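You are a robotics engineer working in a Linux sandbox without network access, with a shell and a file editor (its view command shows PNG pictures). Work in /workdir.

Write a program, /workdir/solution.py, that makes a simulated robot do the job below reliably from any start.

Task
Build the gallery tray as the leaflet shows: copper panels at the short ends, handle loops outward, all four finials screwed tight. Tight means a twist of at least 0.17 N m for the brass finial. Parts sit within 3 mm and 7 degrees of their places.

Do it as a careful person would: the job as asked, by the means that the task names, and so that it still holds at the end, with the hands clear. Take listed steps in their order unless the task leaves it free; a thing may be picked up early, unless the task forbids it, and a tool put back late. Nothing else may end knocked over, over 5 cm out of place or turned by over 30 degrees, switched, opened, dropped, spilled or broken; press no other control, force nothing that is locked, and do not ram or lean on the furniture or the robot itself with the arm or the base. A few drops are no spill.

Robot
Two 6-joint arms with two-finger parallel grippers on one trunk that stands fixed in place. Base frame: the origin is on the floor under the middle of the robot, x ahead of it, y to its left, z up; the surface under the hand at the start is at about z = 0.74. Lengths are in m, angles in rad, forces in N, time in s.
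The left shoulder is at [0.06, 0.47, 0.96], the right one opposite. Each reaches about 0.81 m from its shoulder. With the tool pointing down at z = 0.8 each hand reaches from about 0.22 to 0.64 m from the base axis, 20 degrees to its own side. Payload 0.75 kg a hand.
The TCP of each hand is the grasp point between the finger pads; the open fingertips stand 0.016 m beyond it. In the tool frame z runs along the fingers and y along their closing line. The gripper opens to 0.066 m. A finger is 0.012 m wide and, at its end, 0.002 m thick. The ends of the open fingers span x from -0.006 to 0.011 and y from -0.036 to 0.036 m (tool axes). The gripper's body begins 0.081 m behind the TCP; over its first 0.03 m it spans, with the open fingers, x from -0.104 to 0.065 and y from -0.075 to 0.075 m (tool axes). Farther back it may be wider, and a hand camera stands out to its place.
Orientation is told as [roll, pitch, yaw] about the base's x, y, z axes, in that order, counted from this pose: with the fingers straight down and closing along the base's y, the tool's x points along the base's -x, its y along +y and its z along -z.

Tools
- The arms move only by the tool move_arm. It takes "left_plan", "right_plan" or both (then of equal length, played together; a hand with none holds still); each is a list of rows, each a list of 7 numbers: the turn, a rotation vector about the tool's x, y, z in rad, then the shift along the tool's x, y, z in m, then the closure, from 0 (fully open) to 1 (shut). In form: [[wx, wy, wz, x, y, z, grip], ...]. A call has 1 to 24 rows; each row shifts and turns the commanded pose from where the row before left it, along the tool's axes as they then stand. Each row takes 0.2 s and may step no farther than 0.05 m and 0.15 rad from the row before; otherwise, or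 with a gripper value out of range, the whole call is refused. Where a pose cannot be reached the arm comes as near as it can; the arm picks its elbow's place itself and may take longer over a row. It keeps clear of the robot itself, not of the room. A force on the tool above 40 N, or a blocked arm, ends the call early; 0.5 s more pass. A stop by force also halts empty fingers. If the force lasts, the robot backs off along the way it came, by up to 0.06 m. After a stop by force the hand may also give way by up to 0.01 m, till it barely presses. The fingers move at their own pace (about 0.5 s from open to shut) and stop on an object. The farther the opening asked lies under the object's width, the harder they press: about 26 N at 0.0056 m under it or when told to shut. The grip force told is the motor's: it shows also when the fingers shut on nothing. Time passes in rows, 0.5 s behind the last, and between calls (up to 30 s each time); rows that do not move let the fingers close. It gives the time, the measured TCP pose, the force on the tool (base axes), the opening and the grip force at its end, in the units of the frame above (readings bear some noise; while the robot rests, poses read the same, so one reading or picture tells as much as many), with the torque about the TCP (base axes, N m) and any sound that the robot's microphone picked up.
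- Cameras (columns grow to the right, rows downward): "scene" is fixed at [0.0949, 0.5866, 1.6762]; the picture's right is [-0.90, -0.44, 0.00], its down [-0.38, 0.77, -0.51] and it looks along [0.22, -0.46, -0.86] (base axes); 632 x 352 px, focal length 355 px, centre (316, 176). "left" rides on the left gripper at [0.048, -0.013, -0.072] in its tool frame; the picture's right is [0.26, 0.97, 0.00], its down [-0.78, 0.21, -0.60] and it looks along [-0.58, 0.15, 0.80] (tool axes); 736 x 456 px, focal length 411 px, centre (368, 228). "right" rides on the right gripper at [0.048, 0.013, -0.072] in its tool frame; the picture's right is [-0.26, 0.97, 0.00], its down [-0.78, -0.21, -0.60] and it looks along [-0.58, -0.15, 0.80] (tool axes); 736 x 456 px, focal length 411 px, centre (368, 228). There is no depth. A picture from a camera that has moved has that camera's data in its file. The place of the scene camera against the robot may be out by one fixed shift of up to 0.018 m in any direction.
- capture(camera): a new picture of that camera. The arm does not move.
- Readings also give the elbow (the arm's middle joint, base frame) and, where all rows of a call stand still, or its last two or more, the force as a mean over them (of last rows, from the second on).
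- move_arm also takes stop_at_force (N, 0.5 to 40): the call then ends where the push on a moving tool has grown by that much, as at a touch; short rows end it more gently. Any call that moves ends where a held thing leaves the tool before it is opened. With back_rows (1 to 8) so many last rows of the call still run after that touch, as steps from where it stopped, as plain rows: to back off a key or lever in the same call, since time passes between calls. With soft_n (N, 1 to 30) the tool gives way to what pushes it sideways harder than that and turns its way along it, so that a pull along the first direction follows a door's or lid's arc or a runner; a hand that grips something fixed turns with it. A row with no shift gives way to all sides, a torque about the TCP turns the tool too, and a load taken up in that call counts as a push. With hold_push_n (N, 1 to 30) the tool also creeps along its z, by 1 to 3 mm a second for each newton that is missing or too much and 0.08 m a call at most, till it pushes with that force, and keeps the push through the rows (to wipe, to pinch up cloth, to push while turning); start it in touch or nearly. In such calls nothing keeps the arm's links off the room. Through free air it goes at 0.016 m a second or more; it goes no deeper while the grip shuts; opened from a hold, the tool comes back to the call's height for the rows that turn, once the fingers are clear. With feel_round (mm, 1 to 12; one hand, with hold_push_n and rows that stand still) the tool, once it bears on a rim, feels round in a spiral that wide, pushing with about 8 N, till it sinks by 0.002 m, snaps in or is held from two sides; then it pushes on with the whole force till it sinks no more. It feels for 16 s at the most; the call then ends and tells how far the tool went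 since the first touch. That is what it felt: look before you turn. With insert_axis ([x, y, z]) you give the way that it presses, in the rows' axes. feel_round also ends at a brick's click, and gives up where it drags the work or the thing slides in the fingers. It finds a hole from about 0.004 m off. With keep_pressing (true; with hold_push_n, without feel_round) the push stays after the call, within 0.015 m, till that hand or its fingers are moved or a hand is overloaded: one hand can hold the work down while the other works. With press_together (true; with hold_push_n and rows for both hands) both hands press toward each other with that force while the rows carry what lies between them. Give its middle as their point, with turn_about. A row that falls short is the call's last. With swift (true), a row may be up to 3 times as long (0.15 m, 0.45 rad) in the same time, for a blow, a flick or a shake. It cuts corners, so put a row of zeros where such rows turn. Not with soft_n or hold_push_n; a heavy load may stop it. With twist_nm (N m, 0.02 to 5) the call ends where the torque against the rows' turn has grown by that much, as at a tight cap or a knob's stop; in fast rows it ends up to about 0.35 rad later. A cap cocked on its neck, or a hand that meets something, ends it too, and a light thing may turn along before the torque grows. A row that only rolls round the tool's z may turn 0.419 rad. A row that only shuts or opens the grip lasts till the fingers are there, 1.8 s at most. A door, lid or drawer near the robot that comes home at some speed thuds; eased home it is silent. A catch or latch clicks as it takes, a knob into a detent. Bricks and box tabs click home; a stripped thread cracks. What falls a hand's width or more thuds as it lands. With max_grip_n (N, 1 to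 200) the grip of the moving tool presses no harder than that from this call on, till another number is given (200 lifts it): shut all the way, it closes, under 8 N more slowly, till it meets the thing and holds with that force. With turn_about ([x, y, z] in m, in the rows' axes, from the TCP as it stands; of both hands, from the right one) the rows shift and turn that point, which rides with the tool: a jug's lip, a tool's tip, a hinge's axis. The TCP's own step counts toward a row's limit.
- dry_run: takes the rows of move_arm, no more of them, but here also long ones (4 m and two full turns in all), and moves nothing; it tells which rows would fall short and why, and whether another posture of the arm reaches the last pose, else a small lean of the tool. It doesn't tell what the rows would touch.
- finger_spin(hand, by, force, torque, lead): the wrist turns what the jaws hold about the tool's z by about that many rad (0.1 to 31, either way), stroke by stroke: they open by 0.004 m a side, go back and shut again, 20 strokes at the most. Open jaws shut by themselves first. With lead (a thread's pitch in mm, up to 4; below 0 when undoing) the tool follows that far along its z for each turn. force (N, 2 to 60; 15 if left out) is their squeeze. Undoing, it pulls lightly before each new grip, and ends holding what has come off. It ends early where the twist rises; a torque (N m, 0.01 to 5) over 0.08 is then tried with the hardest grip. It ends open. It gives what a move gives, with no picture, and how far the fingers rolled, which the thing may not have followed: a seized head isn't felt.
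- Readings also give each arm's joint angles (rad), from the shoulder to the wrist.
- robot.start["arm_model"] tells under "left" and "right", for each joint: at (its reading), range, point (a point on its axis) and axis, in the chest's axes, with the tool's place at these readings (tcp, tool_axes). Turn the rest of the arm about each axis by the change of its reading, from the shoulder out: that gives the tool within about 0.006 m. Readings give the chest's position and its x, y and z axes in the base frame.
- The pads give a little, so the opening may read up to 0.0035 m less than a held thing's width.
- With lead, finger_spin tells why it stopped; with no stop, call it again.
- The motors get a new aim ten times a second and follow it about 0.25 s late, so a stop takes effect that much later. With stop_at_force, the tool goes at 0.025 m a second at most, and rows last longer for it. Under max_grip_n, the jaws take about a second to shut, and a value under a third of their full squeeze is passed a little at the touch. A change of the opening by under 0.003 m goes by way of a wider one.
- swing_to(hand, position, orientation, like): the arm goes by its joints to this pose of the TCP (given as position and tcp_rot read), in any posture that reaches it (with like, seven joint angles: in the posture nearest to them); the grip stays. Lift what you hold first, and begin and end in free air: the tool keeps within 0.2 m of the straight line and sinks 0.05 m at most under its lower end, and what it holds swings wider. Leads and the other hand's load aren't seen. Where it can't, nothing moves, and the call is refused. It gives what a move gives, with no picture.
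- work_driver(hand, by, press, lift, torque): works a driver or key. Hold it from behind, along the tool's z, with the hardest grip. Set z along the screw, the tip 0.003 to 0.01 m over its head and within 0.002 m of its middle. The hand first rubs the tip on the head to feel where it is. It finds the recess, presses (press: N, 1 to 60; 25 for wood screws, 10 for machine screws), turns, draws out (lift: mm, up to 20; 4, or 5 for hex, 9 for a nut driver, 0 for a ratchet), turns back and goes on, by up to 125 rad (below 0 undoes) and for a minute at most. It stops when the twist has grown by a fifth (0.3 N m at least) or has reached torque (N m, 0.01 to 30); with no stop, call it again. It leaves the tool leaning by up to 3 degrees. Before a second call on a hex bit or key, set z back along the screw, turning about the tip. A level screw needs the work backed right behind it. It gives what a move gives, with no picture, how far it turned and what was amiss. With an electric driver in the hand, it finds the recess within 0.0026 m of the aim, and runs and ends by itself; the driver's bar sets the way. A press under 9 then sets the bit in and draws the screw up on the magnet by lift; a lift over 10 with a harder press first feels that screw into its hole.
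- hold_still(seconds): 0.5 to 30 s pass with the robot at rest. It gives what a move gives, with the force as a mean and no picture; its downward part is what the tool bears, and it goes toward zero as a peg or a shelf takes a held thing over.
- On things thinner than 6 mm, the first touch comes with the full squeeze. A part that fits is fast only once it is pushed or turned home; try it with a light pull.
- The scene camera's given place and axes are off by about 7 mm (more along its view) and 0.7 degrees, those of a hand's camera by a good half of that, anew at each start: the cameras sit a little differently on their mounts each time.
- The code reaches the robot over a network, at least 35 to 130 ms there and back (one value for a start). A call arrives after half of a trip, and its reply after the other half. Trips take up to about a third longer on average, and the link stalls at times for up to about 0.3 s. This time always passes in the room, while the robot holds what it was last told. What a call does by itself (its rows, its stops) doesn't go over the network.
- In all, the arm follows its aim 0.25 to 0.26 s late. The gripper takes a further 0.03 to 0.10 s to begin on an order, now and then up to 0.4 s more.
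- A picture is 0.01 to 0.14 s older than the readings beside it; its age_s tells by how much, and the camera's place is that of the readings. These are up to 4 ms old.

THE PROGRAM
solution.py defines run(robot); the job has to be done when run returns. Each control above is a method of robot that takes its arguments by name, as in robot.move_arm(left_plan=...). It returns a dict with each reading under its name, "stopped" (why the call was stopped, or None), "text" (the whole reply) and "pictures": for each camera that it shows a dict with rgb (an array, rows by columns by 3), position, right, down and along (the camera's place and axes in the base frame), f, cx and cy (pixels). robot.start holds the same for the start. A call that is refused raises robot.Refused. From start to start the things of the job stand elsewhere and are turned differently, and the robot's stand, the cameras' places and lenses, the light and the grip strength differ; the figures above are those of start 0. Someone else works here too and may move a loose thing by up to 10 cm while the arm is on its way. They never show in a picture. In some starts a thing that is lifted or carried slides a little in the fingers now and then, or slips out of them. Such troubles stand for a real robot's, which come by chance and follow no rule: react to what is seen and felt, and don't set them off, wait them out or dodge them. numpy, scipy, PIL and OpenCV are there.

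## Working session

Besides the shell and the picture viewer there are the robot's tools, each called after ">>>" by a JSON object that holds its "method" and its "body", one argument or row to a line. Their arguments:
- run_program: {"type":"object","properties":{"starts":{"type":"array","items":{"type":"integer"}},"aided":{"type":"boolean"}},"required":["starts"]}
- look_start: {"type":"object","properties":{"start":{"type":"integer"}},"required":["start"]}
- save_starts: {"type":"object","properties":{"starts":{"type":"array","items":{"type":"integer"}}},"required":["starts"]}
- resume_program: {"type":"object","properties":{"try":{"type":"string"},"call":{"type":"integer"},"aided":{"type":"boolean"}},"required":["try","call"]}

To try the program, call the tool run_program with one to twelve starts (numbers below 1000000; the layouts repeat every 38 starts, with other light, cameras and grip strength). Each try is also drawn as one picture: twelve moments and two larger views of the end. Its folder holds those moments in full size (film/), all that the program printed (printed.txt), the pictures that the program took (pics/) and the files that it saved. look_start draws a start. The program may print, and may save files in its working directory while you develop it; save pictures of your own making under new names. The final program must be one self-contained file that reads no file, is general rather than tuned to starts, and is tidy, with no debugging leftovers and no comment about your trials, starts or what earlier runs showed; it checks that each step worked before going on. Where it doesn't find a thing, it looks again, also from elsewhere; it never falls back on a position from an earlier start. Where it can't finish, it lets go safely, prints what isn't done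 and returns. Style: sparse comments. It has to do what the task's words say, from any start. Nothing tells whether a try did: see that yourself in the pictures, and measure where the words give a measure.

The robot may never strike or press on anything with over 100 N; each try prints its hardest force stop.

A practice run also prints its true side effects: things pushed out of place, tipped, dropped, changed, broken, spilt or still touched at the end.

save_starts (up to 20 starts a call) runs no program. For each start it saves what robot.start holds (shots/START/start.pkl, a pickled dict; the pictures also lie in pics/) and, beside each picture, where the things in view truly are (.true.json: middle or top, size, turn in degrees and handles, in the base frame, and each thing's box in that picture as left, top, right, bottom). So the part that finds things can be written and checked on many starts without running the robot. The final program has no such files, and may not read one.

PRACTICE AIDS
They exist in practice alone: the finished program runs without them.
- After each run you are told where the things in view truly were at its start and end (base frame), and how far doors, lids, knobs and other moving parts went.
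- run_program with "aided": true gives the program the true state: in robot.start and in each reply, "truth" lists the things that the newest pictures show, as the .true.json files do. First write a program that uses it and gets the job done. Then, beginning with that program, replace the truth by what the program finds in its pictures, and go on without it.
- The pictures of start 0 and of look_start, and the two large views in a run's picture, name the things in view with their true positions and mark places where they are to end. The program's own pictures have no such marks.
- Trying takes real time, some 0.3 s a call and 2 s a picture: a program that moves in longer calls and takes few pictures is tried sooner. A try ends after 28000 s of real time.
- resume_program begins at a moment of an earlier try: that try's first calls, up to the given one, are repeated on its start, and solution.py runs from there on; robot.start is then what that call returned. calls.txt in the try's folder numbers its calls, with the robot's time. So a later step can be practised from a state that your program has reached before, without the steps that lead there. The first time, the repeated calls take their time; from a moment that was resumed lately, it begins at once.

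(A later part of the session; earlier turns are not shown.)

```bash
cd /workdir; cat src/45_scene.py src/50_plan.py
```

```text
# ---------------------------------------------------------------- what stands where

def spot(x, y, z, yaw=0):
    return flat(x * MM, y * MM, z * MM, yaw * DEG)


# The places in the tray's frame, in the leaflet's order.
SLOTS = {POST: [spot(x, y, 0) for x, y in STUDS],
         BRASS: [spot(x, y, 0) for x in (-62.5, 62.5) for y in (-62.5, 62.5)],
         COPPER: [spot(x, 0, 0, 90) for x in (-125, 125)],
         RAIL: [spot(0, y, 40) for y in (-62.5, 62.5)],
         HANDLE: [spot(125 * s, 0, 40, -90 * s) for s in (1, -1)],
         FINIAL: [spot(x, y, 53) for x, y in STUDS if x]}
IN_RACK = shift(z=TABLE + 0.012)
LYING = pose(rot_x(PI / 2), (0, 0, 0.0015))
RESTS = {POST: [shift(), pose(rot_y(PI / 2), (0, 0, 0.01))], BRASS: [shift(), LYING], COPPER: [shift(), LYING],
         RAIL: [shift()], HANDLE: [shift()], FINIAL: [shift(), pose(rot_y(PI / 2), (0, 0, 0.012))]}
PLATFORM = [box(300, 700, 0, 836, -120), box(100, 100, 0, 870, 65, 470), box(100, 100, 0, 870, 65, -470)]
PLATFORM_LIP = box(300, 700, 776, 836, -120)
TRAY_RIM = [side for s in (1, -1) for side in (box(147, 3, -10, 0, y=83 * s), box(3, 84, -10, 0, x=146 * s))]
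TABLE_TOP = box(1000, 1000, 0, TABLE / MM)


def leaflet_box(T, width=210):
    return T @ pose(rot_y(30 * DEG)) @ shift(0.1, 0, 0.15), np.array([100, width, 150]) * MM


def find_leaflet(pics, tray):
    """The middle of the leaflet's lower edge: behind it the pictures show paper, before it none."""
    cell, half, middle = 0.005, np.array([0.2, 0.55]), tray[:2, 3] + [0.3, 0]
    paper, seen = (sum(pic.from_above((pic.clear & (pic.colours["paper"] | all_)).astype(np.float32),
                                      shift(*middle, TABLE), half, cell) for pic in pics) for all_ in (False, True))
    share = (paper - 0.4 * seen) / (seen + 0.3)
    cells, found = grid(range(-260, 261, 5), range(-260, 261, 5), [0])[:, [1, 0, 2]], []
    for yaw in np.arange(-40, 41, 2) * DEG:
        x, y, _ = (cells @ rot_z(yaw)).T.reshape(3, 105, 105)
        stamp = (np.abs(x) < 0.025) * (np.abs(y) < 0.245) * np.where((x > 0) & (np.abs(y) < 0.21), 1.0, -1.0)
        _, score, _, where = cv2.minMaxLoc(cv2.filter2D(share, -1, stamp, borderType=cv2.BORDER_CONSTANT))
        found.append((score / np.abs(stamp).sum(), flat(*(middle - half + np.array(where) * cell), TABLE, yaw)))
    score, T = max(found, key=first)
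    return T if score > 0.17 else None


def clearance(points, radii, boxes):
    """The smallest gap between some balls and some boxes, up to 3 cm."""
    if not boxes:
        return 0.03
    middle = (points.max(0) + points.min(0)) / 2
    local, half = in_boxes(middle[None], boxes)
    extent = (norm(points - middle, axis=1) + radii).max()
    near = norm(np.maximum(np.abs(local) - half, 0), axis=2)[:, 0] < extent + 0.03
    if not near.any():
        return 0.03
    local, half = in_boxes(points, list(itertools.compress(boxes, near)))
    return min(0.03, (norm(np.maximum(np.abs(local) - half, 0), axis=2) - radii).min())


def support(pics, things):
    """How well all pictures agree that these things, each a shape and a pose, are there."""
    scores, weights = np.zeros(len(things)), np.full(len(things), 0.3)
    for pic, (i, (shape, T)) in itertools.product(pics, enumerate(things)):
        marks = shape.marks_at(T)
        seen = pic.shows(apply(T, marks)).mean() ** 2 * min(1, 0.3 / apart(pic.camera, T)) ** 2
        if seen > 0.1:
            colour = colour_scores(pic, T[None], shape, marks)[0]
            scores[i] += seen * colour * (colour + edge_scores(pic, T[None], shape.sharp_edges, 1.5)[0])
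            weights[i] += seen
    return scores / weights


class Part:
    def __init__(self, shape, T):
        self.shape, self.pose, self.slot, self.tight = shape, T, None, False

    @property
    def middle(self):
        return apply(self.pose, self.shape.middle)


def solids(parts):
    return [b for part in parts for b in part.shape.solid(part.pose)]


class Scene:
    def __init__(self, tray):
        self.tray, self.parts, self.rack, self.leads = tray, [], [], []
        self.footing = apply(tray, TRAY.corners)
        self.leaflet = leaflet_box(shift(tray[0, 3] + 0.18, 0, TABLE), 700)

    def boxes(self, *without):
        parts = solids(part for part in self.parts if part not in without)
        return [self.leaflet] + self.rack + parts + (TRAY not in without) * TRAY.solid(self.tray)

    def screens(self):
        return PLATFORM[1:] + [PLATFORM_LIP, self.leaflet]

    def loose(self, *shapes):
        return [part for part in self.parts if part.shape in shapes and part.slot is None]

    def missing(self, shape):
        return len(SLOTS[shape]) - sum(part.shape is shape for part in self.parts)

    def lose(self, part):
        """Strikes off a part; where it was is a lead for the search."""
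        if part in self.parts:
            self.parts.remove(part)
            self.leads.append(part.middle)

    def open_slots(self, shape):
        return [S for S in SLOTS[shape] if not any(part.slot is S for part in self.parts)]

    def slack_finials(self):
        return [part for part in self.parts if part.shape is FINIAL and part.slot is not None and not part.tight]

    def work_left(self, shape):
        return len(self.open_slots(shape)) + len(self.slack_finials()) * (shape is FINIAL)

    def seat_of(self, shape, T):
        """The open slot that a part at T sits in, if any. A finial may still stand on top of its thread."""
        for S, turn in itertools.product(self.open_slots(shape), shape.alike):
            off = inv(self.tray @ S) @ T @ turn
            miss = apply(off, shape.middle) - shape.middle
            if shape is FINIAL:
                miss[2] -= np.clip(miss[2], 0, 0.008)
            if norm(miss) < 0.0035 and angle(off, np.eye(3)) < (0.4 if shape is FINIAL else 0.003 / shape.half[0]):
                return S
        return None

    def neighbours(self, part, T, reach):
        """The other loose parts that are within reach of the part at T."""
        outline = apply(T, part.shape.edges[:, :3])
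        return [other for other in self.loose(*SLOTS)
                if other is not part and clearance(outline, 0, solids([other])) < reach]

    def over_tray(self, points):
        return (np.abs(apply(inv(self.tray), points)[..., :2]) < TRAY.half[:2]).all(-1)

    def on_table(self, points):
        """Whether the points lie among the places where things have stood."""
        hull = cv2.convexHull((self.footing[:, :2] / MM).astype(np.float32))
        return all(cv2.pointPolygonTest(hull, (p[:2] / MM).tolist(), True) > -10 for p in points)

    def riders(self):
        return [part for part in self.parts if self.over_tray(part.middle)]

    def anchored(self, T):
        """A function that gives the pose T; if that is over the tray, it moves along with it."""
        seat, on_tray = inv(self.tray) @ T, self.over_tray(T[:3, 3])
        return lambda: self.tray @ seat if on_tray else T

    def move_tray(self, T):
        for part in self.riders():
            part.pose = T @ inv(self.tray) @ part.pose
        self.tray = T

    def gather(self, pics, sightings):
        """Adds the missing parts from sightings (shape, fit), the best borne out first."""
        things = [(shape, fit.pose) for shape, fit in sightings]
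        scores = support(pics, things) + [fit.match * fit.seen / 2 for _, fit in sightings]
        for score, (shape, T) in sorted(zip(scores, things), key=first, reverse=True):
            inside = apply(T, np.vstack([shape.marks, shape.edges[::4, :3]]))
            if score > 0.7 and self.missing(shape) and clearance(inside, 0, solids(self.parts)) > 0.001:
                self.parts.append(Part(shape, T))
                self.footing = np.vstack([self.footing, apply(T, shape.corners)])
                self.parts[-1].score = score  # DEV

    def sight(self, pic, shape):
        """The parts of a shape that a picture shows laid out ready."""
        def allowed(middles):
            return ~self.over_tray(middles) & ~pic.hidden(middles, [self.leaflet])

        rest = IN_RACK if shape in PANELS else shift(z=TABLE)
        return [(shape, fit) for fit in detect(pic, shape, self.hint(pic, shape) > 0.45, rest, self.boxes(), allowed)]

    def rests(self, shape):
        """For each side that a part can rest on, its poses on the table, the tray and the rack."""
        on_rack = [0.012 if shape in PANELS and T[2, 2] > 0.9 else 0.022 for T in RESTS[shape]]
        return [[shift(z=TABLE + z) @ T for z in (0, FLOOR, rack)] for T, rack in zip(RESTS[shape], on_rack)]

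    def hint(self, pic, shape):
        """1 where the picture shows the shape's colour and nothing known explains it, 0.4 where it cannot tell."""
        fittings = TRAY.solid(self.tray)[1:] + [(self.tray @ B, half) for B, half in TRAY_RIM]
        known = [self.leaflet] + fittings * (shape.colour == "brass")
        alike = solids(part for part in self.parts if part.shape.colour == shape.colour)
        unsure = pic.covered(known + alike) | ~pic.clear
        blocked = unsure | pic.covered(solids(self.parts))
        shown = 1 - 0.5 * pic.colours["glare"] * (shape.colour != "steel")
        return np.where(pic.patches(shape.colour) & ~unsure, shown, 0.4 * blocked).astype(np.float32)

    def can_rest(self, shape, T):
        """Whether a part at T would touch something without being inside it."""
        boxes, outline = self.boxes() + [TABLE_TOP], apply(T, np.vstack([shape.corners, shape.edges[:, :3]]))
        return self.seat_of(shape, T) is not None or (
            clearance(apply(T, [shape.middle]) + 0.003 * Z, 0, boxes) > 0.0015 and clearance(outline, 0, boxes) < 0.005)

    def best_guess(self, shape, pics):
        """The best fit to the pictures of a part that is not yet known, however it lies; or None."""
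        hints = {pic: self.hint(pic, shape) for pic in pics}
        fits = [find_tumbled(shape, rests, leaning, hints, self.boxes() + [PLATFORM_LIP])
                for rests in self.rests(shape) for leaning in (False, True)]
        fits = [fit for fit in fits if fit and self.can_rest(shape, fit.pose)]
        return max(fits, key=lambda fit: fit.worth, default=None)

    def recover(self, pics):
        """Adds the missing parts that pictures of one spot from several sides show."""
        for shape in SLOTS:
            while self.missing(shape) and (fit := self.best_guess(shape, pics)) and fit.worth > 45:
                part = Part(shape, fit.pose)
                part.slot = self.seat_of(shape, fit.pose)
                if part.slot is not None:
                    part.pose = self.tray @ part.slot
                self.parts.append(part)
                log('    found', shape.name, fit.worth, fit.match, apply(fit.pose, shape.middle) * 1e3, np.abs(fit.pose[2, :3]) * 10, 'SEATED' * (part.slot is not None))

    def find_rack(self):
        poses = [part.pose for part in self.loose(*PANELS)]
        for T in poses[:1]:
            x, y, _ = apply(inv(T), [P[:3, 3] for P in poses]).T / MM
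            B, half = box(36, np.ptp(y) / 2 + 20, -12, 10, x.mean(), y.mean())
            self.rack = [(T @ B, half)]


# ---------------------------------------------------------------- planning

TRAVEL_HEIGHT = TABLE + 0.105
DETOUR = 3.0


@cache
def hand_balls(side, *gaps):
    """Balls that fill the hand at these openings, in the tool frame: centres and radii."""
    finger = [(x, 15.5, z, 12) for x in (-2, 12) for z in (-38, -52, -66)]
    for u, v in itertools.product(np.linspace(0, 1, 10) ** 1.3, np.linspace(0, 1, 5)):
        tip, root = np.array([8 - 9.5 * v, 1, 15.7, 1.1]), np.array([8 - 33 * v, 11.5 + 3 * v, -29 - 11 * v, 9.5])
        finger.append(tip + u * (root - tip))
    body = [(x, y, -87, 16) for x in (-26, -10, 6) for y in np.linspace(-62, 62, 7)]
    body += [(x, 0, -118, 27) for x in (-95, -65, -35)] + [(0, 0, z, 45) for z in (-140, -190)]
    body += [(53, -15 * side, -80, 12), (40, -15 * side, -100, 12)]
    fingers = [(np.array(finger) + [0, gap / 2 / MM, 0, 0]) * [1, s, 1, 1] for s in (1, -1) for gap in gaps]
    balls = np.vstack(fingers + [body]) * MM
    return balls[:, :3], balls[:, 3]


class Grasp:
    """A hold across the y of a frame in the part: at x along it, with the fingertips down to the height tip."""

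    def __init__(self, width, spare, tip, x, tilt, frame=np.eye(4), cost=0):
        c, s = np.cos(tilt * DEG), abs(np.sin(tilt * DEG))
        pads = tool(np.array([x, 0, tip + 5.25 * s + 4 * c]) * MM, 0, tilt * DEG)
        self.pose = frame @ pads @ shift(-0.00325 * min(1, 0.4 + 3 * s), 0, -0.0125)
        self.width, self.opening, self.edgewise = width * MM, (width + 2 * spare) * MM, frame is PANEL_FACE
        self.x, self.tilt, self.cost = x, tilt, cost + (x / 40) ** 2 / 2

    def passes_to(self, other):
        return self.edgewise and not other.edgewise and abs(self.x - other.x) >= 50 and other.x * other.tilt <= 0


def grasps(width, spare, tip, offsets, tilts, **options):
    """Grasps at all these offsets and tilts, and their mirror images."""
    ways = {(s * x, s * tilt) for x in offsets for tilt in tilts for s in (1, -1)}
    return [Grasp(width, spare, tip, x, tilt, **options) for x, tilt in sorted(ways)]


PANEL_FACE, POST_FACE = (pose(rot_x(PI / 2), (0, *shape.half[1:])) for shape in (BRASS, POST))
GRASPS = {POST: grasps(20, 8, 20, [0], (0, 10, 20, 30, 38, 45)),
          BRASS: grasps(3, 9, 19, range(-30, 31, 15), (0, 10, 20, 30, 38, 45)),
          RAIL: grasps(22, 7, 1.5, range(-100, 101, 20), (0, 15, 30, 45)),
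          HANDLE: [grasp for yaw in (0, PI) for grasp in
                   grasps(24, 6, 4, (-15, 0, 15), (0, 10, 20, 30, 40), frame=flat(0, 0, 0, yaw))],
          FINIAL: grasps(23, 7, 3.5, [0], (0, 15, 30, 45, 55))}
# For parts that have toppled or lie in a tight spot.
RARE_GRASPS = {POST: grasps(20, 8, 20, [0], (55, 70, 90)) + grasps(20, 4, 29, (-7, 0, 7), (0, 20, 45, 65, 90), cost=1)
               + grasps(40, 5, 5, [0], (0, 30), frame=POST_FACE, cost=1),
               BRASS: grasps(3, 4, 31, range(-48, 49, 16), (0, 20, 40), cost=1)
               + grasps(39, 5, 0, (-20, -35), (0, 15, 30), frame=PANEL_FACE, cost=1)
               + grasps(39, 7, -6, (-20, -35), (0, 15, 30), frame=PANEL_FACE),
               RAIL: grasps(22, 3, 3, range(-100, 101, 25), (0, 30), cost=1),
               HANDLE: grasps(24, 3, 7, range(-50, 51, 25), (0, 30), cost=1),
               FINIAL: grasps(23, 3, 3.5, [0], (0, 20, 45, 70, 90), cost=1)}
GRASPS[COPPER], RARE_GRASPS[COPPER] = GRASPS[BRASS], RARE_GRASPS[BRASS]


def hover(T, drop=0.02):
    """The pose over T at which a thing that hangs down by drop passes over everything."""
    return shift(z=max(0.02, TRAVEL_HEIGHT + drop - T[2, 3])) @ T


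def pose_cost(arm, T, gaps, boxes, margin=0):
    """How awkward a pose of the hand is; infinite if it is out of reach or too close to something."""
    if not arm.reaches(T, margin / 2):
        return np.inf
    (centres, radii), q = hand_balls(arm.side, *gaps), arm.motors(T)
    balls, radii = apply(T, centres) + 0.003 * Z, radii + margin  # lifted, as the fingertips may touch down
    room = clearance(balls, radii, boxes)
    if min(room, (balls[:, 2] - radii).min() - TABLE) < 0.002:
        return np.inf
    own = clearance(apply(forward(arm.shoulder, q), centres), radii, PLATFORM)
    if min(own, clearance(balls, radii - 0.01, PLATFORM)) < 0.002:
        return np.inf
    cramped = sum(max(0, 1 - gap / 0.01) ** 2 for gap in (room, own))
    strain = max(0, (arm.stretch(T) - 0.55) / 0.03) ** 2 + max(0, (q[1] - 1.14) / 0.04) ** 2
    failures = sum(apart(T, S) < 0.02 and angle(T, S) < 0.25 for S in arm.setbacks)
    return 3 * cramped + strain + 0.3 * q[3] ** 2 + (q[5] / 3) ** 4 + 0.05 / q[4] ** 2 + 2 * DETOUR * failures


def free_cost(arm, T, boxes):
    return pose_cost(arm, T, [OPEN], boxes, 0.01)


def edge_risk(T):
    """The cost of setting a part down near the table's rear edge."""
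    return 40 * max(0, 0.31 - T[0, 3])


def view_of(arms, point, scene, distance=0.28, size=0.02, near=None, avoid=()):
    """An arm and a pose from which its camera looks down on the square round a point; or None.

    The hand is turned like near if that is given, and looks from another side than in the pictures to avoid.
    """
    options, best, boxes = [], (np.inf, None), scene.boxes()
    for arm, turn, tilt, farther in itertools.product(arms, range(-150, 151, 30), range(-30, 41, 10), (0, 0.06)):
        heading = np.arctan2(*(point - arm.shoulder)[1::-1]) if near is None else yaw_of(near) + PI
        T = view_pose(arm, point, distance + farther, heading + turn * DEG, tilt * DEG, row=130)
        alike = sum(max(0, 0.7 - apart(T @ arm.eye, pic.camera) / distance) for pic in avoid)
        options.append((abs(tilt) / 10 + abs(turn) / 40 + 20 * farther + 10 * alike, arm, T))
    for cost, arm, T in sorted(options, key=first):
        if cost < best[0] and T[2, 3] > TRAVEL_HEIGHT + 0.02:
            hidden = View(arm, arm.motors(T)).hidden(point + size * SQUARE, scene.screens())
            best = min(best, (cost + free_cost(arm, T, boxes) + 12 * hidden.mean(), (arm, T)), key=first)
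    return best[1]


def meeting(giver, taker, grasp, boxes):
    """The giver's pose for a hand-over, and the like pose of the panel in which the taker gets it."""
    options = []
    for S, tilt, turn in itertools.product(giver.part.shape.alike, *[range(-45, 46, 15)] * 2):
        T = tool((0.34, 0, 0.92), roll=-giver.side * PI / 4) @ pose(rot_y(tilt * DEG) @ rot_z(turn * DEG))
        P = T @ giver.hold @ S
        if (giver.hold @ S)[0, 0] < 0 and P[2, 2] > 0.3:
            taking = sum(free_cost(taker, P @ shift(z=z) @ grasp.pose, boxes) for z in (0, 0.1)) / 2
            options.append((free_cost(giver, T, boxes) + taking + (tilt ** 2 + turn ** 2) / 2000, T, S))
    cost, T, S = min(options, key=first)
    if cost == np.inf:
        raise Failed("the hands cannot meet")
    return T, S


class Place:
    """A pose for a part, with the cost of each arm and grasp there, and the cost of going on from there."""

    def __init__(self, T, costs, slot=None, onward=0):
        self.pose, self.costs, self.turns, self.slot, self.onward = T, costs.min(2), costs.argmin(2), slot, onward


Move = namedtuple("Move", "cost part arm grasp turn place slot")
Slide = namedtuple("Slide", "cost part arm touch step")


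class Planner:
    """Finds the ways in which some grasps get parts of one shape to their slots."""

    def __init__(self, scene, arms, shape, rare=False):
        self.scene, self.arms, self.shape, self.rare = scene, arms, shape, rare
        self.grasps = GRASPS[shape] + RARE_GRASPS[shape] * rare
        self.swaps = np.array([[DETOUR if a.passes_to(b) else np.inf for b in self.grasps] for a in self.grasps])
        self.no_way = np.full((len(arms), len(self.grasps), len(shape.alike)), np.inf)

    def place(self, T, boxes, slot=None, onward=0):
        shape, costs = self.shape, self.no_way.copy()
        low = shape.heights(T)[0]
        for (j, grasp), (k, S) in itertools.product(enumerate(self.grasps), enumerate(shape.alike)):
            H = T @ S @ grasp.pose
            if H[2, 2] > -0.55 or abs(H[2, 1]) > 0.8 or slot is not None and shape is FINIAL and grasp.tilt:
                continue
            tilt = np.arccos(min(1, -H[2, 2])) / DEG
            cost = grasp.cost + (tilt / 35) ** 2 / 2 + (tilt / 32) ** 4 * (slot is not None and shape is POST)
            for i, arm in enumerate(self.arms):
                if arm.reaches(hover(H, H[2, 3] - low)):
                    costs[i, j, k] = cost + pose_cost(arm, H, (grasp.width, grasp.opening), boxes)
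        return Place(T, costs, slot, onward)

    def source(self, part):
        for i, arm in enumerate(self.arms):
            if arm.part is part:
                costs, j = self.no_way.copy(), self.grasps.index(arm.grasp)
                costs[i, j], costs[1 - i, :, 0] = np.inf if arm.grasp.edgewise else 0, self.swaps[j]
                return Place(part.pose, costs)
        return self.place(part.pose, self.scene.boxes(part))

    def move(self, part, source, targets):
        total = source.costs + [target.costs + target.onward for target in targets]
        n, i, j = np.unravel_index(total.argmin(), total.shape)
        target, alike = targets[n], self.shape.alike
        return Move(total.min(), part, self.arms[i], self.grasps[j], alike[source.turns[i, j]],
                    self.scene.anchored(target.pose @ alike[target.turns[i, j]]), target.slot)

    def free_poses(self, part, rest, turns, count):
        """Poses in which a part can be set down to be taken anew, the handiest for both arms first."""
        scene, shape = self.scene, self.shape
        spots = [(norm(p[:2] - [0.33, 0]) + RANDOM.uniform(0, 0.12), p, turn)
                 for p in grid(range(220, 621, 15), range(-300, 301, 30), [0]) for turn in turns]
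        found, boxes = [], scene.boxes(part) + PLATFORM
        for cost, p, turn in sorted(spots, key=first):
            raised = scene.over_tray(p) and shape not in PANELS
            T = flat(*p[:2], TABLE + FLOOR * raised, yaw_of(scene.tray) + turn * DEG) @ rest
            room = clearance(apply(shift(z=0.02 * raised) @ T, shape.edges[::3, :3]), 0, boxes)
            corners = apply(T, shape.corners)
            if room > 0.008 and (scene.over_tray(corners).all() if raised else scene.on_table(corners)):
                found.append((cost - 3 * room, T))
                if len(found) > 5 * count:
                    break
        return [T for _, T in sorted(found, key=first)[:count]]

    def halfway_poses(self, part):
        """Each with what a stop there costs."""
        scene, shape = self.scene, self.shape
        if shape in PANELS:
            grooves = [scene.tray @ S for S in [spot(0, 0, 0, 90)] + scene.open_slots(shape)]
            on_edge = self.free_poses(part, shift(), range(0, 180, 30), 8) if self.rare else []
            return ([(T, DETOUR) for T in grooves if not scene.neighbours(part, T, 0.01)]
                    + [(T, 2 * DETOUR + edge_risk(T)) for T in on_edge])
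        turns = {FINIAL: [0], POST: (0, 30, 60), RAIL: (0, 15, -15), HANDLE: range(0, 360, 30)}[shape]
        poses = self.free_poses(part, shift(), turns, 40)
        if abs(part.pose[2, 2]) < 0.9:
            poses += [T for rest in RESTS[shape][1:] for T in self.free_poses(part, rest, range(0, 360, 30), 30)]
        return [(T, DETOUR + edge_risk(T)) for T in poses]

    def route(self, part, source, goal):
        """The first move on the best way to the goal, with stops and a hand-over where they help."""
        boxes = self.scene.boxes(part)
        stops = [(self.place(T, boxes, onward=np.inf), cost) for T, cost in self.halfway_poses(part)]
        places = [goal] + [stop for stop, _ in stops]
        for _ in range(3):
            onward = np.min([place.costs + place.onward for place in places], 0)
            for stop, cost in stops:
                stop.onward = cost + (stop.costs + onward).min()
        in_the_air = Place(part.pose, (onward[::-1, None] + self.swaps).min(2, keepdims=True))
        return self.move(part, source, places + [in_the_air])

    def move_aside(self, part):
        """The move that gets a part out of another's way."""
        scene = self.scene
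        stops = [self.place(T, scene.boxes(part), onward=cost + 1.5 * DETOUR) for T, cost in self.halfway_poses(part)
                 if apart(T, part.pose) > 0.08 and scene.seat_of(self.shape, T) is None]
        return self.move(part, self.source(part), stops + [Place(part.pose, self.no_way)])

    def touch_cost(self, arm, T, boxes):
        return pose_cost(arm, T, [0], boxes) if arm.reaches(hover(T)) else np.inf

    def best_draw(self, rail, goal):
        """The slide, with the fingertips in one of its holes, that makes a rail handiest."""
        scene, boxes = self.scene, self.scene.boxes(rail)
        touches = [(arm, hole, tool(rail.middle + rail.pose[:3, 0] * hole + RAIL.half[2] * Z, yaw * DEG, tilt * DEG)
                    @ shift(*-FINGER[0][0])) for arm, hole, yaw, tilt in
                   itertools.product(self.arms, (-0.125, 0, 0.125), range(0, 360, 15), (25, 35, 45))]
        touches = [(arm, hole, T) for arm, hole, T in touches if self.touch_cost(arm, T, boxes) < np.inf]
        outline, best = apply(rail.pose, RAIL.edges[::4, :3]), Slide(np.inf, rail, None, None, None)
        for step in grid(range(-90, 91, 15), range(-120, 121, 40), [0]):
            if step.any() and scene.on_table(apply(rail.pose, RAIL.corners * 0.7) + step) and all(
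                    clearance(outline + u * step, 0, boxes) > 0.013 * u for u in (0.25, 0.5, 0.75, 1)):
                drawn = self.place(shift(*step) @ rail.pose, boxes)
                cost = self.move(rail, drawn, [goal]).cost + DETOUR + 10 * norm(step)
                along, across, _ = step @ rail.pose[:3, :3]
                for arm, hole, T in touches:
                    if cost < best.cost and (not hole or along * np.sign(hole) > 4 * abs(across)):
                        effort = sum(self.touch_cost(arm, P, boxes) for P in (T, shift(*step) @ T))
                        effort += 0.5 * T[:3, 2] @ step / norm(step)
                        touch = inv(rail.pose) @ shift(z=-0.007) @ T
                        best = min(best, Slide(cost + effort, rail, arm, touch, step), key=first)
        return best

    def best_push(self, part):
        """The push with the shut fingertips that best gets a part out of a tight spot."""
        scene, boxes, best = self.scene, self.scene.boxes(part), Slide(np.inf, part, None, None, None)
        outline = apply(part.pose, self.shape.sharp_edges[:, :3])
        for heading in np.arange(0, 2 * PI, PI / 8) + yaw_of(level_frame(self.shape, part.pose)):
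            step, (along, across, up) = rot_z(heading) @ X * 0.04, ((outline - part.middle) @ rot_z(heading)).T
            rear = outline[np.argmin(along + np.abs(across) + 0.3 * np.abs(up))]
            rear = np.r_[rear[:2], min(rear[2], outline[:, 2].max() - 0.002)]
            room = sum(min(0.01, clearance(outline + 0.004 * Z + u * step, 0, boxes + PLATFORM))
                       for u in (0.3, 0.5, 0.8))
            after = self.place(shift(*0.8 * step) @ part.pose, boxes).costs.min()
            cost = min(after, 12) + 400 * (0.03 - room) + 20 * (not scene.on_table([part.middle + step]))
            for arm, turn, tilt, (back, low) in itertools.product(self.arms, range(0, 360, 45), (-30, 0, 30),
                                                                  ((0.2, -0.0015), (0.3, -0.0015), (0.2, 0.004))):
                if cost < best.cost:
                    T = tool(rear - back * step + low * Z, heading + turn * DEG, tilt * DEG) @ shift(-0.003, 0, -0.0165)
                    effort = self.touch_cost(arm, T, scene.boxes()) + self.touch_cost(arm, shift(*step) @ T, boxes)
                    effort += 500 * max(0, low) + abs(tilt) / 60 + RANDOM.random()
                    best = min(best, Slide(cost + effort, part, arm, inv(part.pose) @ T, step), key=first)
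        return best

    def next_move(self, parts, slots):
        """The best move for one of these parts: straight to a slot if that is easy, or else on the way there."""
        scene = self.scene
        sources = [self.source(part) for part in parts]
        goals = [self.place(scene.tray @ S, scene.boxes() if parts[1:] else scene.boxes(*parts), S) for S in slots]
        moves = [[self.move(part, source, [goal]) for goal in goals] for part, source in zip(parts, sources)]
        pairs = zip(*linear_sum_assignment([[min(move.cost, 100) for move in row] for row in moves]))
        # Panels change hands in open slots, so the hardest goes first; other parts make room for each other.
        for i, j in sorted(pairs, key=lambda pair: moves[pair[0]][pair[1]].cost, reverse=self.shape in PANELS):
            best, part = moves[i][j], parts[i]
            if best.cost > DETOUR and sources[i].costs.min() < np.inf:
                best = self.route(part, sources[i], goals[j])
            if self.shape is RAIL and best.cost > 2 * DETOUR and all(arm.part is None for arm in self.arms):
                best = min(best, self.best_draw(part, goals[j]), key=first)
            if best.cost < np.inf:
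                break
        return best, slots[j]
```

```bash
cd /workdir; cat src/60_job.py src/65_see.py src/80_build.py
```

```text
# ---------------------------------------------------------------- getting about and looking

def parked(arm):
    return tool((0.32, 0.48 * arm.side, 0.95))


class Workplace:
    def __init__(self, robot):
        self.robot = robot
        self.arms = [Arm(robot, "left"), Arm(robot, "right")]
        self.scene = None
        self.busy = None

    def rise(self, arm):
        """Straight up till the hand and its load are over everything, drawing in where the reach ends."""
        T = arm.true_pose(arm.goal)
        low = arm.part.shape.heights(T @ arm.hold)[0] if arm.part else T[2, 3] - 0.02
        if low < TRAVEL_HEIGHT - 0.005:
            top = hover(T, T[2, 3] - low)
            while arm.stretch(top) > REACH:
                top = shift(*0.01 * (arm.shoulder - top[:3, 3])[:2]) @ top
            arm.follow(arm.line(blend(T, top, 0.4), 0.01) + arm.line(top, 0.02, blend(T, top, 0.4)))
        if not arm.in_step:
            arm.get_in_step()

    def travel(self, arm, T):
        if self.busy not in (None, arm):
            self.travel(self.busy, parked(self.busy))
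        self.busy = arm
        self.rise(arm)
        A = arm.true_pose(arm.goal)
        centres, radii = hand_balls(arm.side, OPEN)
        if arm.part:
            load = apply(arm.hold, arm.part.shape.corners)
            centres, radii = np.vstack([centres, load]), np.r_[radii, np.zeros(len(load))]
        boxes = PLATFORM + (self.scene.boxes(arm.part) if self.scene else [])
        middle, ways = arm.true_pose((arm.motors(A) + arm.motors(T)) / 2), [arm.arc(A, T)]
        middle[2, 3] = max(A[2, 3], T[2, 3])
        for inward, up in itertools.product((0, 0.15, 0.3), (0.03, 0.08)):
            via = shift(*inward * (arm.shoulder - middle[:3, 3])[:2], up) @ middle
            if arm.reaches(via):
                ways.append(arm.arc(A, via) + arm.arc(via, T))
        arm.follow(max(ways, key=lambda way: min(0.015, *[clearance(apply(P, centres), radii, boxes) for P in way])
                       - 1e-4 * len(way)))

    def look_at(self, point, arm=None, **options):
        """A picture of a point, by that arm if it can take one; or None."""
        view = arm and view_of([arm], point, self.scene, **options) or view_of(self.arms, point, self.scene, **options)
        if not view:
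            return None
        arm, T = view
        self.rise(arm)
        arm.spread(0 if arm.part else OPEN)
        self.travel(arm, T)
        return arm.look()

    def calibrate(self):
        for arm in self.arms:
            arm.get_in_step(parked(arm))
        calibration, pics = Calibration(self.arms), []
        for arm in self.arms:
            for dx, dy in (0, 0), (0.04, -0.08), (0.04, 0.08), (-0.05, -0.08), (-0.05, 0.08), (0, -0.16), (0, 0.16):
                centre = calibration.tray()[:3, 3] if calibration.views else np.array([0.42, 0, TABLE])
                self.travel(arm, view_pose(arm, centre + [dx, dy, 0], 0.33, -arm.side * 70 * DEG, 20 * DEG, row=140))
                if calibration.add(arm.look()):
                    break
            else:
                raise Failed("the tray was not found")
            for T in calibration_poses(arm, calibration.tray()[:3, 3]):
                self.travel(arm, T)
                pics.append(arm.look())
                calibration.add(pics[-1])
        log('calibrated', len(calibration.views), calibration.cost, calibration.x[36:] * 1e3, calibration.x[:6] * 1e3, calibration.x[18:24] * 1e3)
        for pic in pics:
            pic.place()
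        self.scene = Scene(calibration.tray())
        self.calx = calibration.x  # DEV
        return pics

    def sweep(self, points):
        """Pictures that together show the table round all these points."""
        pics = []
        for point in points:
            square = point + 0.055 * SQUARE
            if not any(norm(pic.camera[:3, 3] - point) < 0.36 and pic.shows(square).all()
                       and not pic.hidden(square, self.scene.screens()).any() for pic in pics):
                pic = self.look_at(point, size=0.055)
                if pic:
                    pics.append(pic)
                    yield pic

    def table_points(self):
        rows = [grid((255, 380, 505, 630)[::1 - 2 * (i % 2)], [y], [20]) for i, y in enumerate(range(-540, 541, 120))]
        return np.vstack(rows) + [0, self.scene.tray[1, 3] / 2, TABLE]

    def survey(self):
        pics = self.calibrate()
        scene = self.scene
        for y in 0.1, -0.1:
            pics += filter(None, [self.look_at(scene.tray[:3, 3] + [0.22, y, 0], self.arms[1], distance=0.4)])
        leaflet = find_leaflet(pics, scene.tray)
        if leaflet is not None:
            scene.leaflet = leaflet_box(leaflet)
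        close = list(self.sweep(p for p in self.table_points() if not scene.over_tray(p)))
        scene.gather(pics + close, [seen for pic in close for shape in SLOTS for seen in scene.sight(pic, shape)])
        scene.find_rack()
        log('leaflet', None if leaflet is None else (leaflet[:2, 3] * 1e3, yaw_of(leaflet) / DEG), len(close), {s.name: scene.missing(s) for s in SLOTS})
        pickle.dump(dict(tray=scene.tray, leaflet=scene.leaflet, rack=scene.rack, x=self.calx, parts=[(p.shape.name, p.pose, p.score) for p in scene.parts]), open('scene.pkl', 'wb'))  # DEV


class Observer(Workplace):
    def see_tray(self, pic, near, least=20, play=1):
        """Refits the tray. True: the picture pins it down at the pose near; False: it is elsewhere; None: unclear."""
        scene, arm = self.scene, pic.arm
        boxes = scene.boxes(arm.part) + (arm.part.shape.solid(pic.tcp @ arm.hold) if arm.part else [])
        T = flat(*scene.tray[:2, 3], TABLE + FLOOR, yaw_of(scene.tray))
        edges = facing(pic, scene.tray, TRAY.edges, boxes)
        edges = edges[~pic.at(pic.colours["white"], pic.pixels(apply(T, edges[:, :3])))]
        fit = refit(pic, T, edges, pose(T[:3, :3], [*near[:2, 3], TABLE + FLOOR]),
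                    np.array([1, 1, 15 * play, 2.5 * play, 2.5 * play, 0.5]) * MM)
        log('    tray', fit.count, fit.match, fit.x * 1e3, fit.doubt * 1e3)
        if fit.surplus < least:
            return False if fit.surplus < -15 else None
        scene.move_tray(fit.pose)
        return True if fit.doubt[3:5].max() < 0.0004 else None

    def see_load(self, pic):
        """Refits the held part, which can only have slid or turned between the pads."""
        arm, shape = pic.arm, pic.arm.part.shape
        T, pads = pic.tcp @ arm.hold, pic.tcp @ shift(0.002, 0, 0.01)
        if shape in PANELS and not arm.grasp.edgewise:
            starts = [pads @ pose(rot_y(a)) @ inv(pads) @ T for a in np.linspace(-0.48, 0.48, 9)]
            score, found = max([(score - 0.1 * angle(T, S) - 6 * apart(pads, S @ inv(T) @ pads), S)
                                for score, S, _ in (match_flowers(pic, start, 0.06) for start in starts)], key=first)
            seen = score > 0.225
            log('    load', score, untwist(inv(T) @ found) * 1e3)
        else:
            S = pic.tcp @ arm.first_hold
            firm, loose = np.array([(10, 18, 15, 2, 0.4, 2), (10, 60, 15, 2.5, 0.4, 2)]) * MM
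            kept = Fit({pic: facing(pic, S, shape.edges, shape.solid(S))}, S, pads, firm)
            slid = refit(pic, T, facing(pic, T, shape.edges, shape.solid(T)), pads, loose)
            fit = slid if slid.count > kept.count * (1 + 8 * slid.doubt[1]) + 1 else kept
            found, seen = fit.pose, fit.match > 0.4
            log('    load', kept.count, slid.count, fit.match, untwist(inv(pads) @ found @ inv(S) @ pads) * 1e3, slid.doubt[1] * 1e3)
        if seen:
            arm.hold = inv(pic.tcp) @ found

    def see_taken_panel(self, pic):
        """The camera grazes the panel's face, so the known height has to tell how far off its flowers are."""
        T = pic.tcp @ pic.arm.hold
        score, found, point = match_flowers(pic, T, 0)
        ray = point - pic.camera[:3, 3]
        log('    taken', score, untwist(inv(T) @ found) * 1e3)
        found = shift(*ray * (T - found)[2, 3] / ray[2]) @ found
        if score > 0.2 and apart(T, found) < (0.006 if score > 0.33 else 0.003):
            pic.arm.hold = inv(pic.tcp) @ found

    def see_part(self, pic, part, play):
        fit = locate(pic, part.shape, part.pose, self.scene.boxes(part) + [PLATFORM_LIP], play)
        log('    part', *((fit.count, fit.match, fit.colour, untwist(inv(part.pose) @ fit.pose) * 1e3) if fit else ['none']))
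        seen = fit and (fit.match + fit.colour / 2 > 0.8 and fit.colour > 0.3
                        or part.shape is POST and fit.match > 0.55)
        if seen:
            part.pose = fit.pose
        return bool(seen)

    def check_part(self, part, arm, near, point, distance=0.21, play=0.004):
        """Looks for a part where it should be, if need be from a second side."""
        pics = []
        for farther in 0, 0.04:
            pic = self.look_at(point, arm, distance=distance + farther, near=near, avoid=pics)
            if pic:
                if self.scene.over_tray(part.middle):
                    self.see_tray(pic, part.pose)
                if self.see_part(pic, part, play):
                    return
                pics.append(pic)
        self.scene.lose(part)
        raise Failed(f"a {part.shape.name} is not where it should be")

    def find_tray(self, arm):
        """Looks at the whole tray, wherever it has got to."""
        scene = self.scene
        for aside in (0, 0), (0, 0.07), (0, -0.07), (0.07, 0), (-0.07, 0):
            pic = self.look_at(scene.tray[:3, 3] + [*aside, 0], arm, distance=0.3)
            if pic:
                if self.see_tray(pic, scene.tray, 35):
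                    return
                before = scene.tray
                for T in tray_guesses(pic):
                    scene.move_tray(T @ flat(0, 0, 0, PI * (angle(T, before) > PI / 2)))
                    if self.see_tray(pic, T, 70, 2):
                        return
                scene.move_tray(before)
        raise Failed("the tray is not to be seen")

    def inspect(self, point):
        """Looks at a spot from three sides, to strike off the parts that have left it and to add missing ones."""
        scene, pics, point = self.scene, [], np.r_[point[:2], TABLE + 0.02]
        log('INSPECT', point * 1e3)
        distance = 0.36 if scene.missing(RAIL) else 0.26
        for _ in range(3):
            pics += filter(None, [self.look_at(point, distance=distance, size=0.04, avoid=pics)])
        for part in [part for part in scene.loose(*SLOTS) if norm(part.middle - point) < 0.07]:
            upright = abs(part.pose[2, 2]) > 0.99
            if not (upright and any(self.see_part(pic, part, 0.004) for pic in pics)):
                log('    gone', part.shape.name, part.middle * 1e3)
                scene.parts.remove(part)
        scene.recover(pics)

    def seek(self):
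        """Looks for the missing parts: where they were last seen, then wherever a sweep over the table suggests one."""
        scene = self.scene
        self.find_tray(self.busy)
        visited = []
        while scene.leads:
            if any(map(scene.missing, SLOTS)):
                self.inspect(scene.leads[-1])
            visited.append(scene.leads.pop())
        points = self.table_points() + RANDOM.uniform(-0.03, 0.03) * Y
        pics = self.sweep(sorted(points, key=lambda p: sum(norm(p - point) for point in visited)))
        while any(map(scene.missing, SLOTS)) and (pic := next(pics, None)):
            for shape in filter(scene.missing, SLOTS):
                fit = scene.best_guess(shape, [pic])
                log('    guess', shape.name, *((fit.worth, apply(fit.pose, shape.middle) * 1e3) if fit else ()))
                if fit and fit.worth > 22:
                    point = apply(fit.pose, shape.middle)
                    if all(norm((point - p)[:2]) > 0.025 for p in visited):
                        visited.append(point)
                        self.inspect(point)


# ---------------------------------------------------------------- the job

PATIENCE = 40


class Builder(Handler):
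    under_way = None, None

    def shift_tray(self, least_x=0.0):
        """Slides the tray, as little as will do, to where the hands reach its corners upright; tells whether it did."""
        scene = self.scene
        boxes = scene.boxes(TRAY, *scene.riders()) + PLATFORM
        outline = apply(scene.tray, slab(147, 84.5, -9, 0, 5)[:, :3])

        def strain(step):
            corners = [tool((scene.tray @ S)[:3, 3] + step + 0.04 * Z) for S in SLOTS[FINIAL]]
            stretch = max(min(arm.stretch(T) for arm in self.arms) for T in corners)
            return max(0, stretch - 0.565) + max(0, least_x - scene.tray[0, 3] - step[0]) + 0.1 * norm(step)

        def free(a, b):
            return all(scene.on_table(apply(shift(*s) @ scene.tray, TRAY.corners[:8] * 0.8))
                       and clearance(outline + s, 0, boxes) > 0.012 for s in (a / 2, a, a + b / 2, a + b) if s.any())

        ways = [(scene.tray[:3, 1] * y, scene.tray[:3, 0] * x) for x, y, _ in grid(*[range(-120, 121, 15)] * 2, [0])]
        ways.sort(key=lambda way: strain(sum(way)) + 0.008 * sum(step.any() for step in way))
        way = next(way for way in ways if free(*way))
        return strain(np.zeros(3)) > 0.015 and any([step.any() and self.pull_tray(step) for step in way])

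    def holder(self):
        """The arm that holds a loose part, if any. A hand that has lost its part opens."""
        for arm in self.arms:
            part = arm.part
            if part and part.slot is None:
                if arm.holds():
                    return arm
                T = arm.tcp @ arm.hold  # a slip is noticed late, so the part lies back along the way
                part.pose = blend(T, part.pose, 0.06 / max(0.12, apart(T, part.pose)))
                self.scene.lose(part)
            if part:
                arm.release()
        return None

    def plan(self, shape, holder):
        scene, (part, slot) = self.scene, self.under_way

        def aside(other):
            return Planner(scene, self.arms, other.shape, True).move_aside(other)

        if holder and holder.part.shape is not shape:
            return aside(holder.part)
        if shape is FINIAL and not holder:
            self.shift_tray()
        parts, slots = scene.loose(shape), scene.open_slots(shape)
        if part in parts:
            parts, slots = [part], [S for S in slots if S is slot] or slots
        parts = [part for part in parts if scene.over_tray(apply(part.pose, shape.corners)).any()] or parts
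        usual, rare = (Planner(scene, self.arms, shape, rare) for rare in (bool(holder), True))
        move, slot = usual.next_move(parts, slots)
        if not holder and move.cost > 3 * DETOUR and self.shift_tray(0.395 * (shape is RAIL)):
            move, slot = usual.next_move(parts, slots)
        if not holder and move.cost == np.inf:
            move, slot = rare.next_move(parts, slots)
            move = min([move, *map(aside, scene.neighbours(move.part, move.part.pose, 0.02))], key=first)
        if not holder and move.cost == np.inf:
            move = min(map(rare.best_push, parts), key=first)
        self.under_way = move.part, slot
        return move

    def advance(self, shape):
        """Takes one step towards seating a part of this shape."""
        scene, holder = self.scene, self.holder()
        if scene.leads or scene.missing(shape) and not scene.loose(shape):
            self.seek()
        elif shape is FINIAL and not holder and scene.slack_finials():
            self.fasten(scene.slack_finials()[0])
        else:
            self.perform(self.plan(shape, holder), holder)

    def perform(self, move, holder):
        log_move(self, move)
        if move.cost == np.inf:
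            if holder:
                self.put_back(holder)
            self.scene.lose(move.part)
            raise Failed(f"a {move.part.shape.name} or its place is out of reach")
        if isinstance(move, Slide):
            self.slide(move)
            return
        if not holder:
            self.take(move)
        elif holder is not move.arm:
            self.hand_over(holder, move)
        if not move.grasp.edgewise:
            self.give(move.arm, move.place, move.slot)

    def build(self, shape):
        scene, patience, reason = self.scene, PATIENCE, ""
        while left := scene.work_left(shape):
            if patience <= 0:
                raise Failed(f"a {shape.name} could not be {'found' if scene.missing(shape) else 'fitted'}{reason}")
            patience -= 1 if scene.loose(shape) else 8
            try:
                save_state(self)
                self.advance(shape)
            except Failed as trouble:
                log('TROUBLE', trouble)
                reason = f" (last trouble: {trouble})"
            if scene.work_left(shape) < left:
                patience, reason = PATIENCE, ""

    def prepare(self):
        for tries_left in 2, 1, 0:
            try:
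                self.survey()
                if any(map(self.scene.missing, SLOTS)):
                    self.seek()
                return
            except Failed:
                log('TROUBLE in the survey')
                if not tries_left:
                    raise

    def clear_hands(self):
        for arm in sorted(self.arms, key=lambda arm: arm is not self.busy):
            with suppress(Failed):
                if arm.part and arm.part.slot is None:
                    self.put_back(arm)
            with suppress(Failed):
                if arm.part:
                    arm.release()
                self.travel(arm, parked(arm))


def run(robot):
    builder = Builder(robot)
    try:
        builder.prepare()
        for shape in SLOTS:
            builder.build(shape)
    except (Failed, robot.Refused) as trouble:
        left = {shape: builder.scene.work_left(shape) if builder.scene else len(SLOTS[shape]) for shape in SLOTS}
        print(f"Stopped: {trouble}. Not done:", ", ".join(f"{n} x {shape.name}" for shape, n in left.items() if n))
    finally:
        builder.clear_hands()
```

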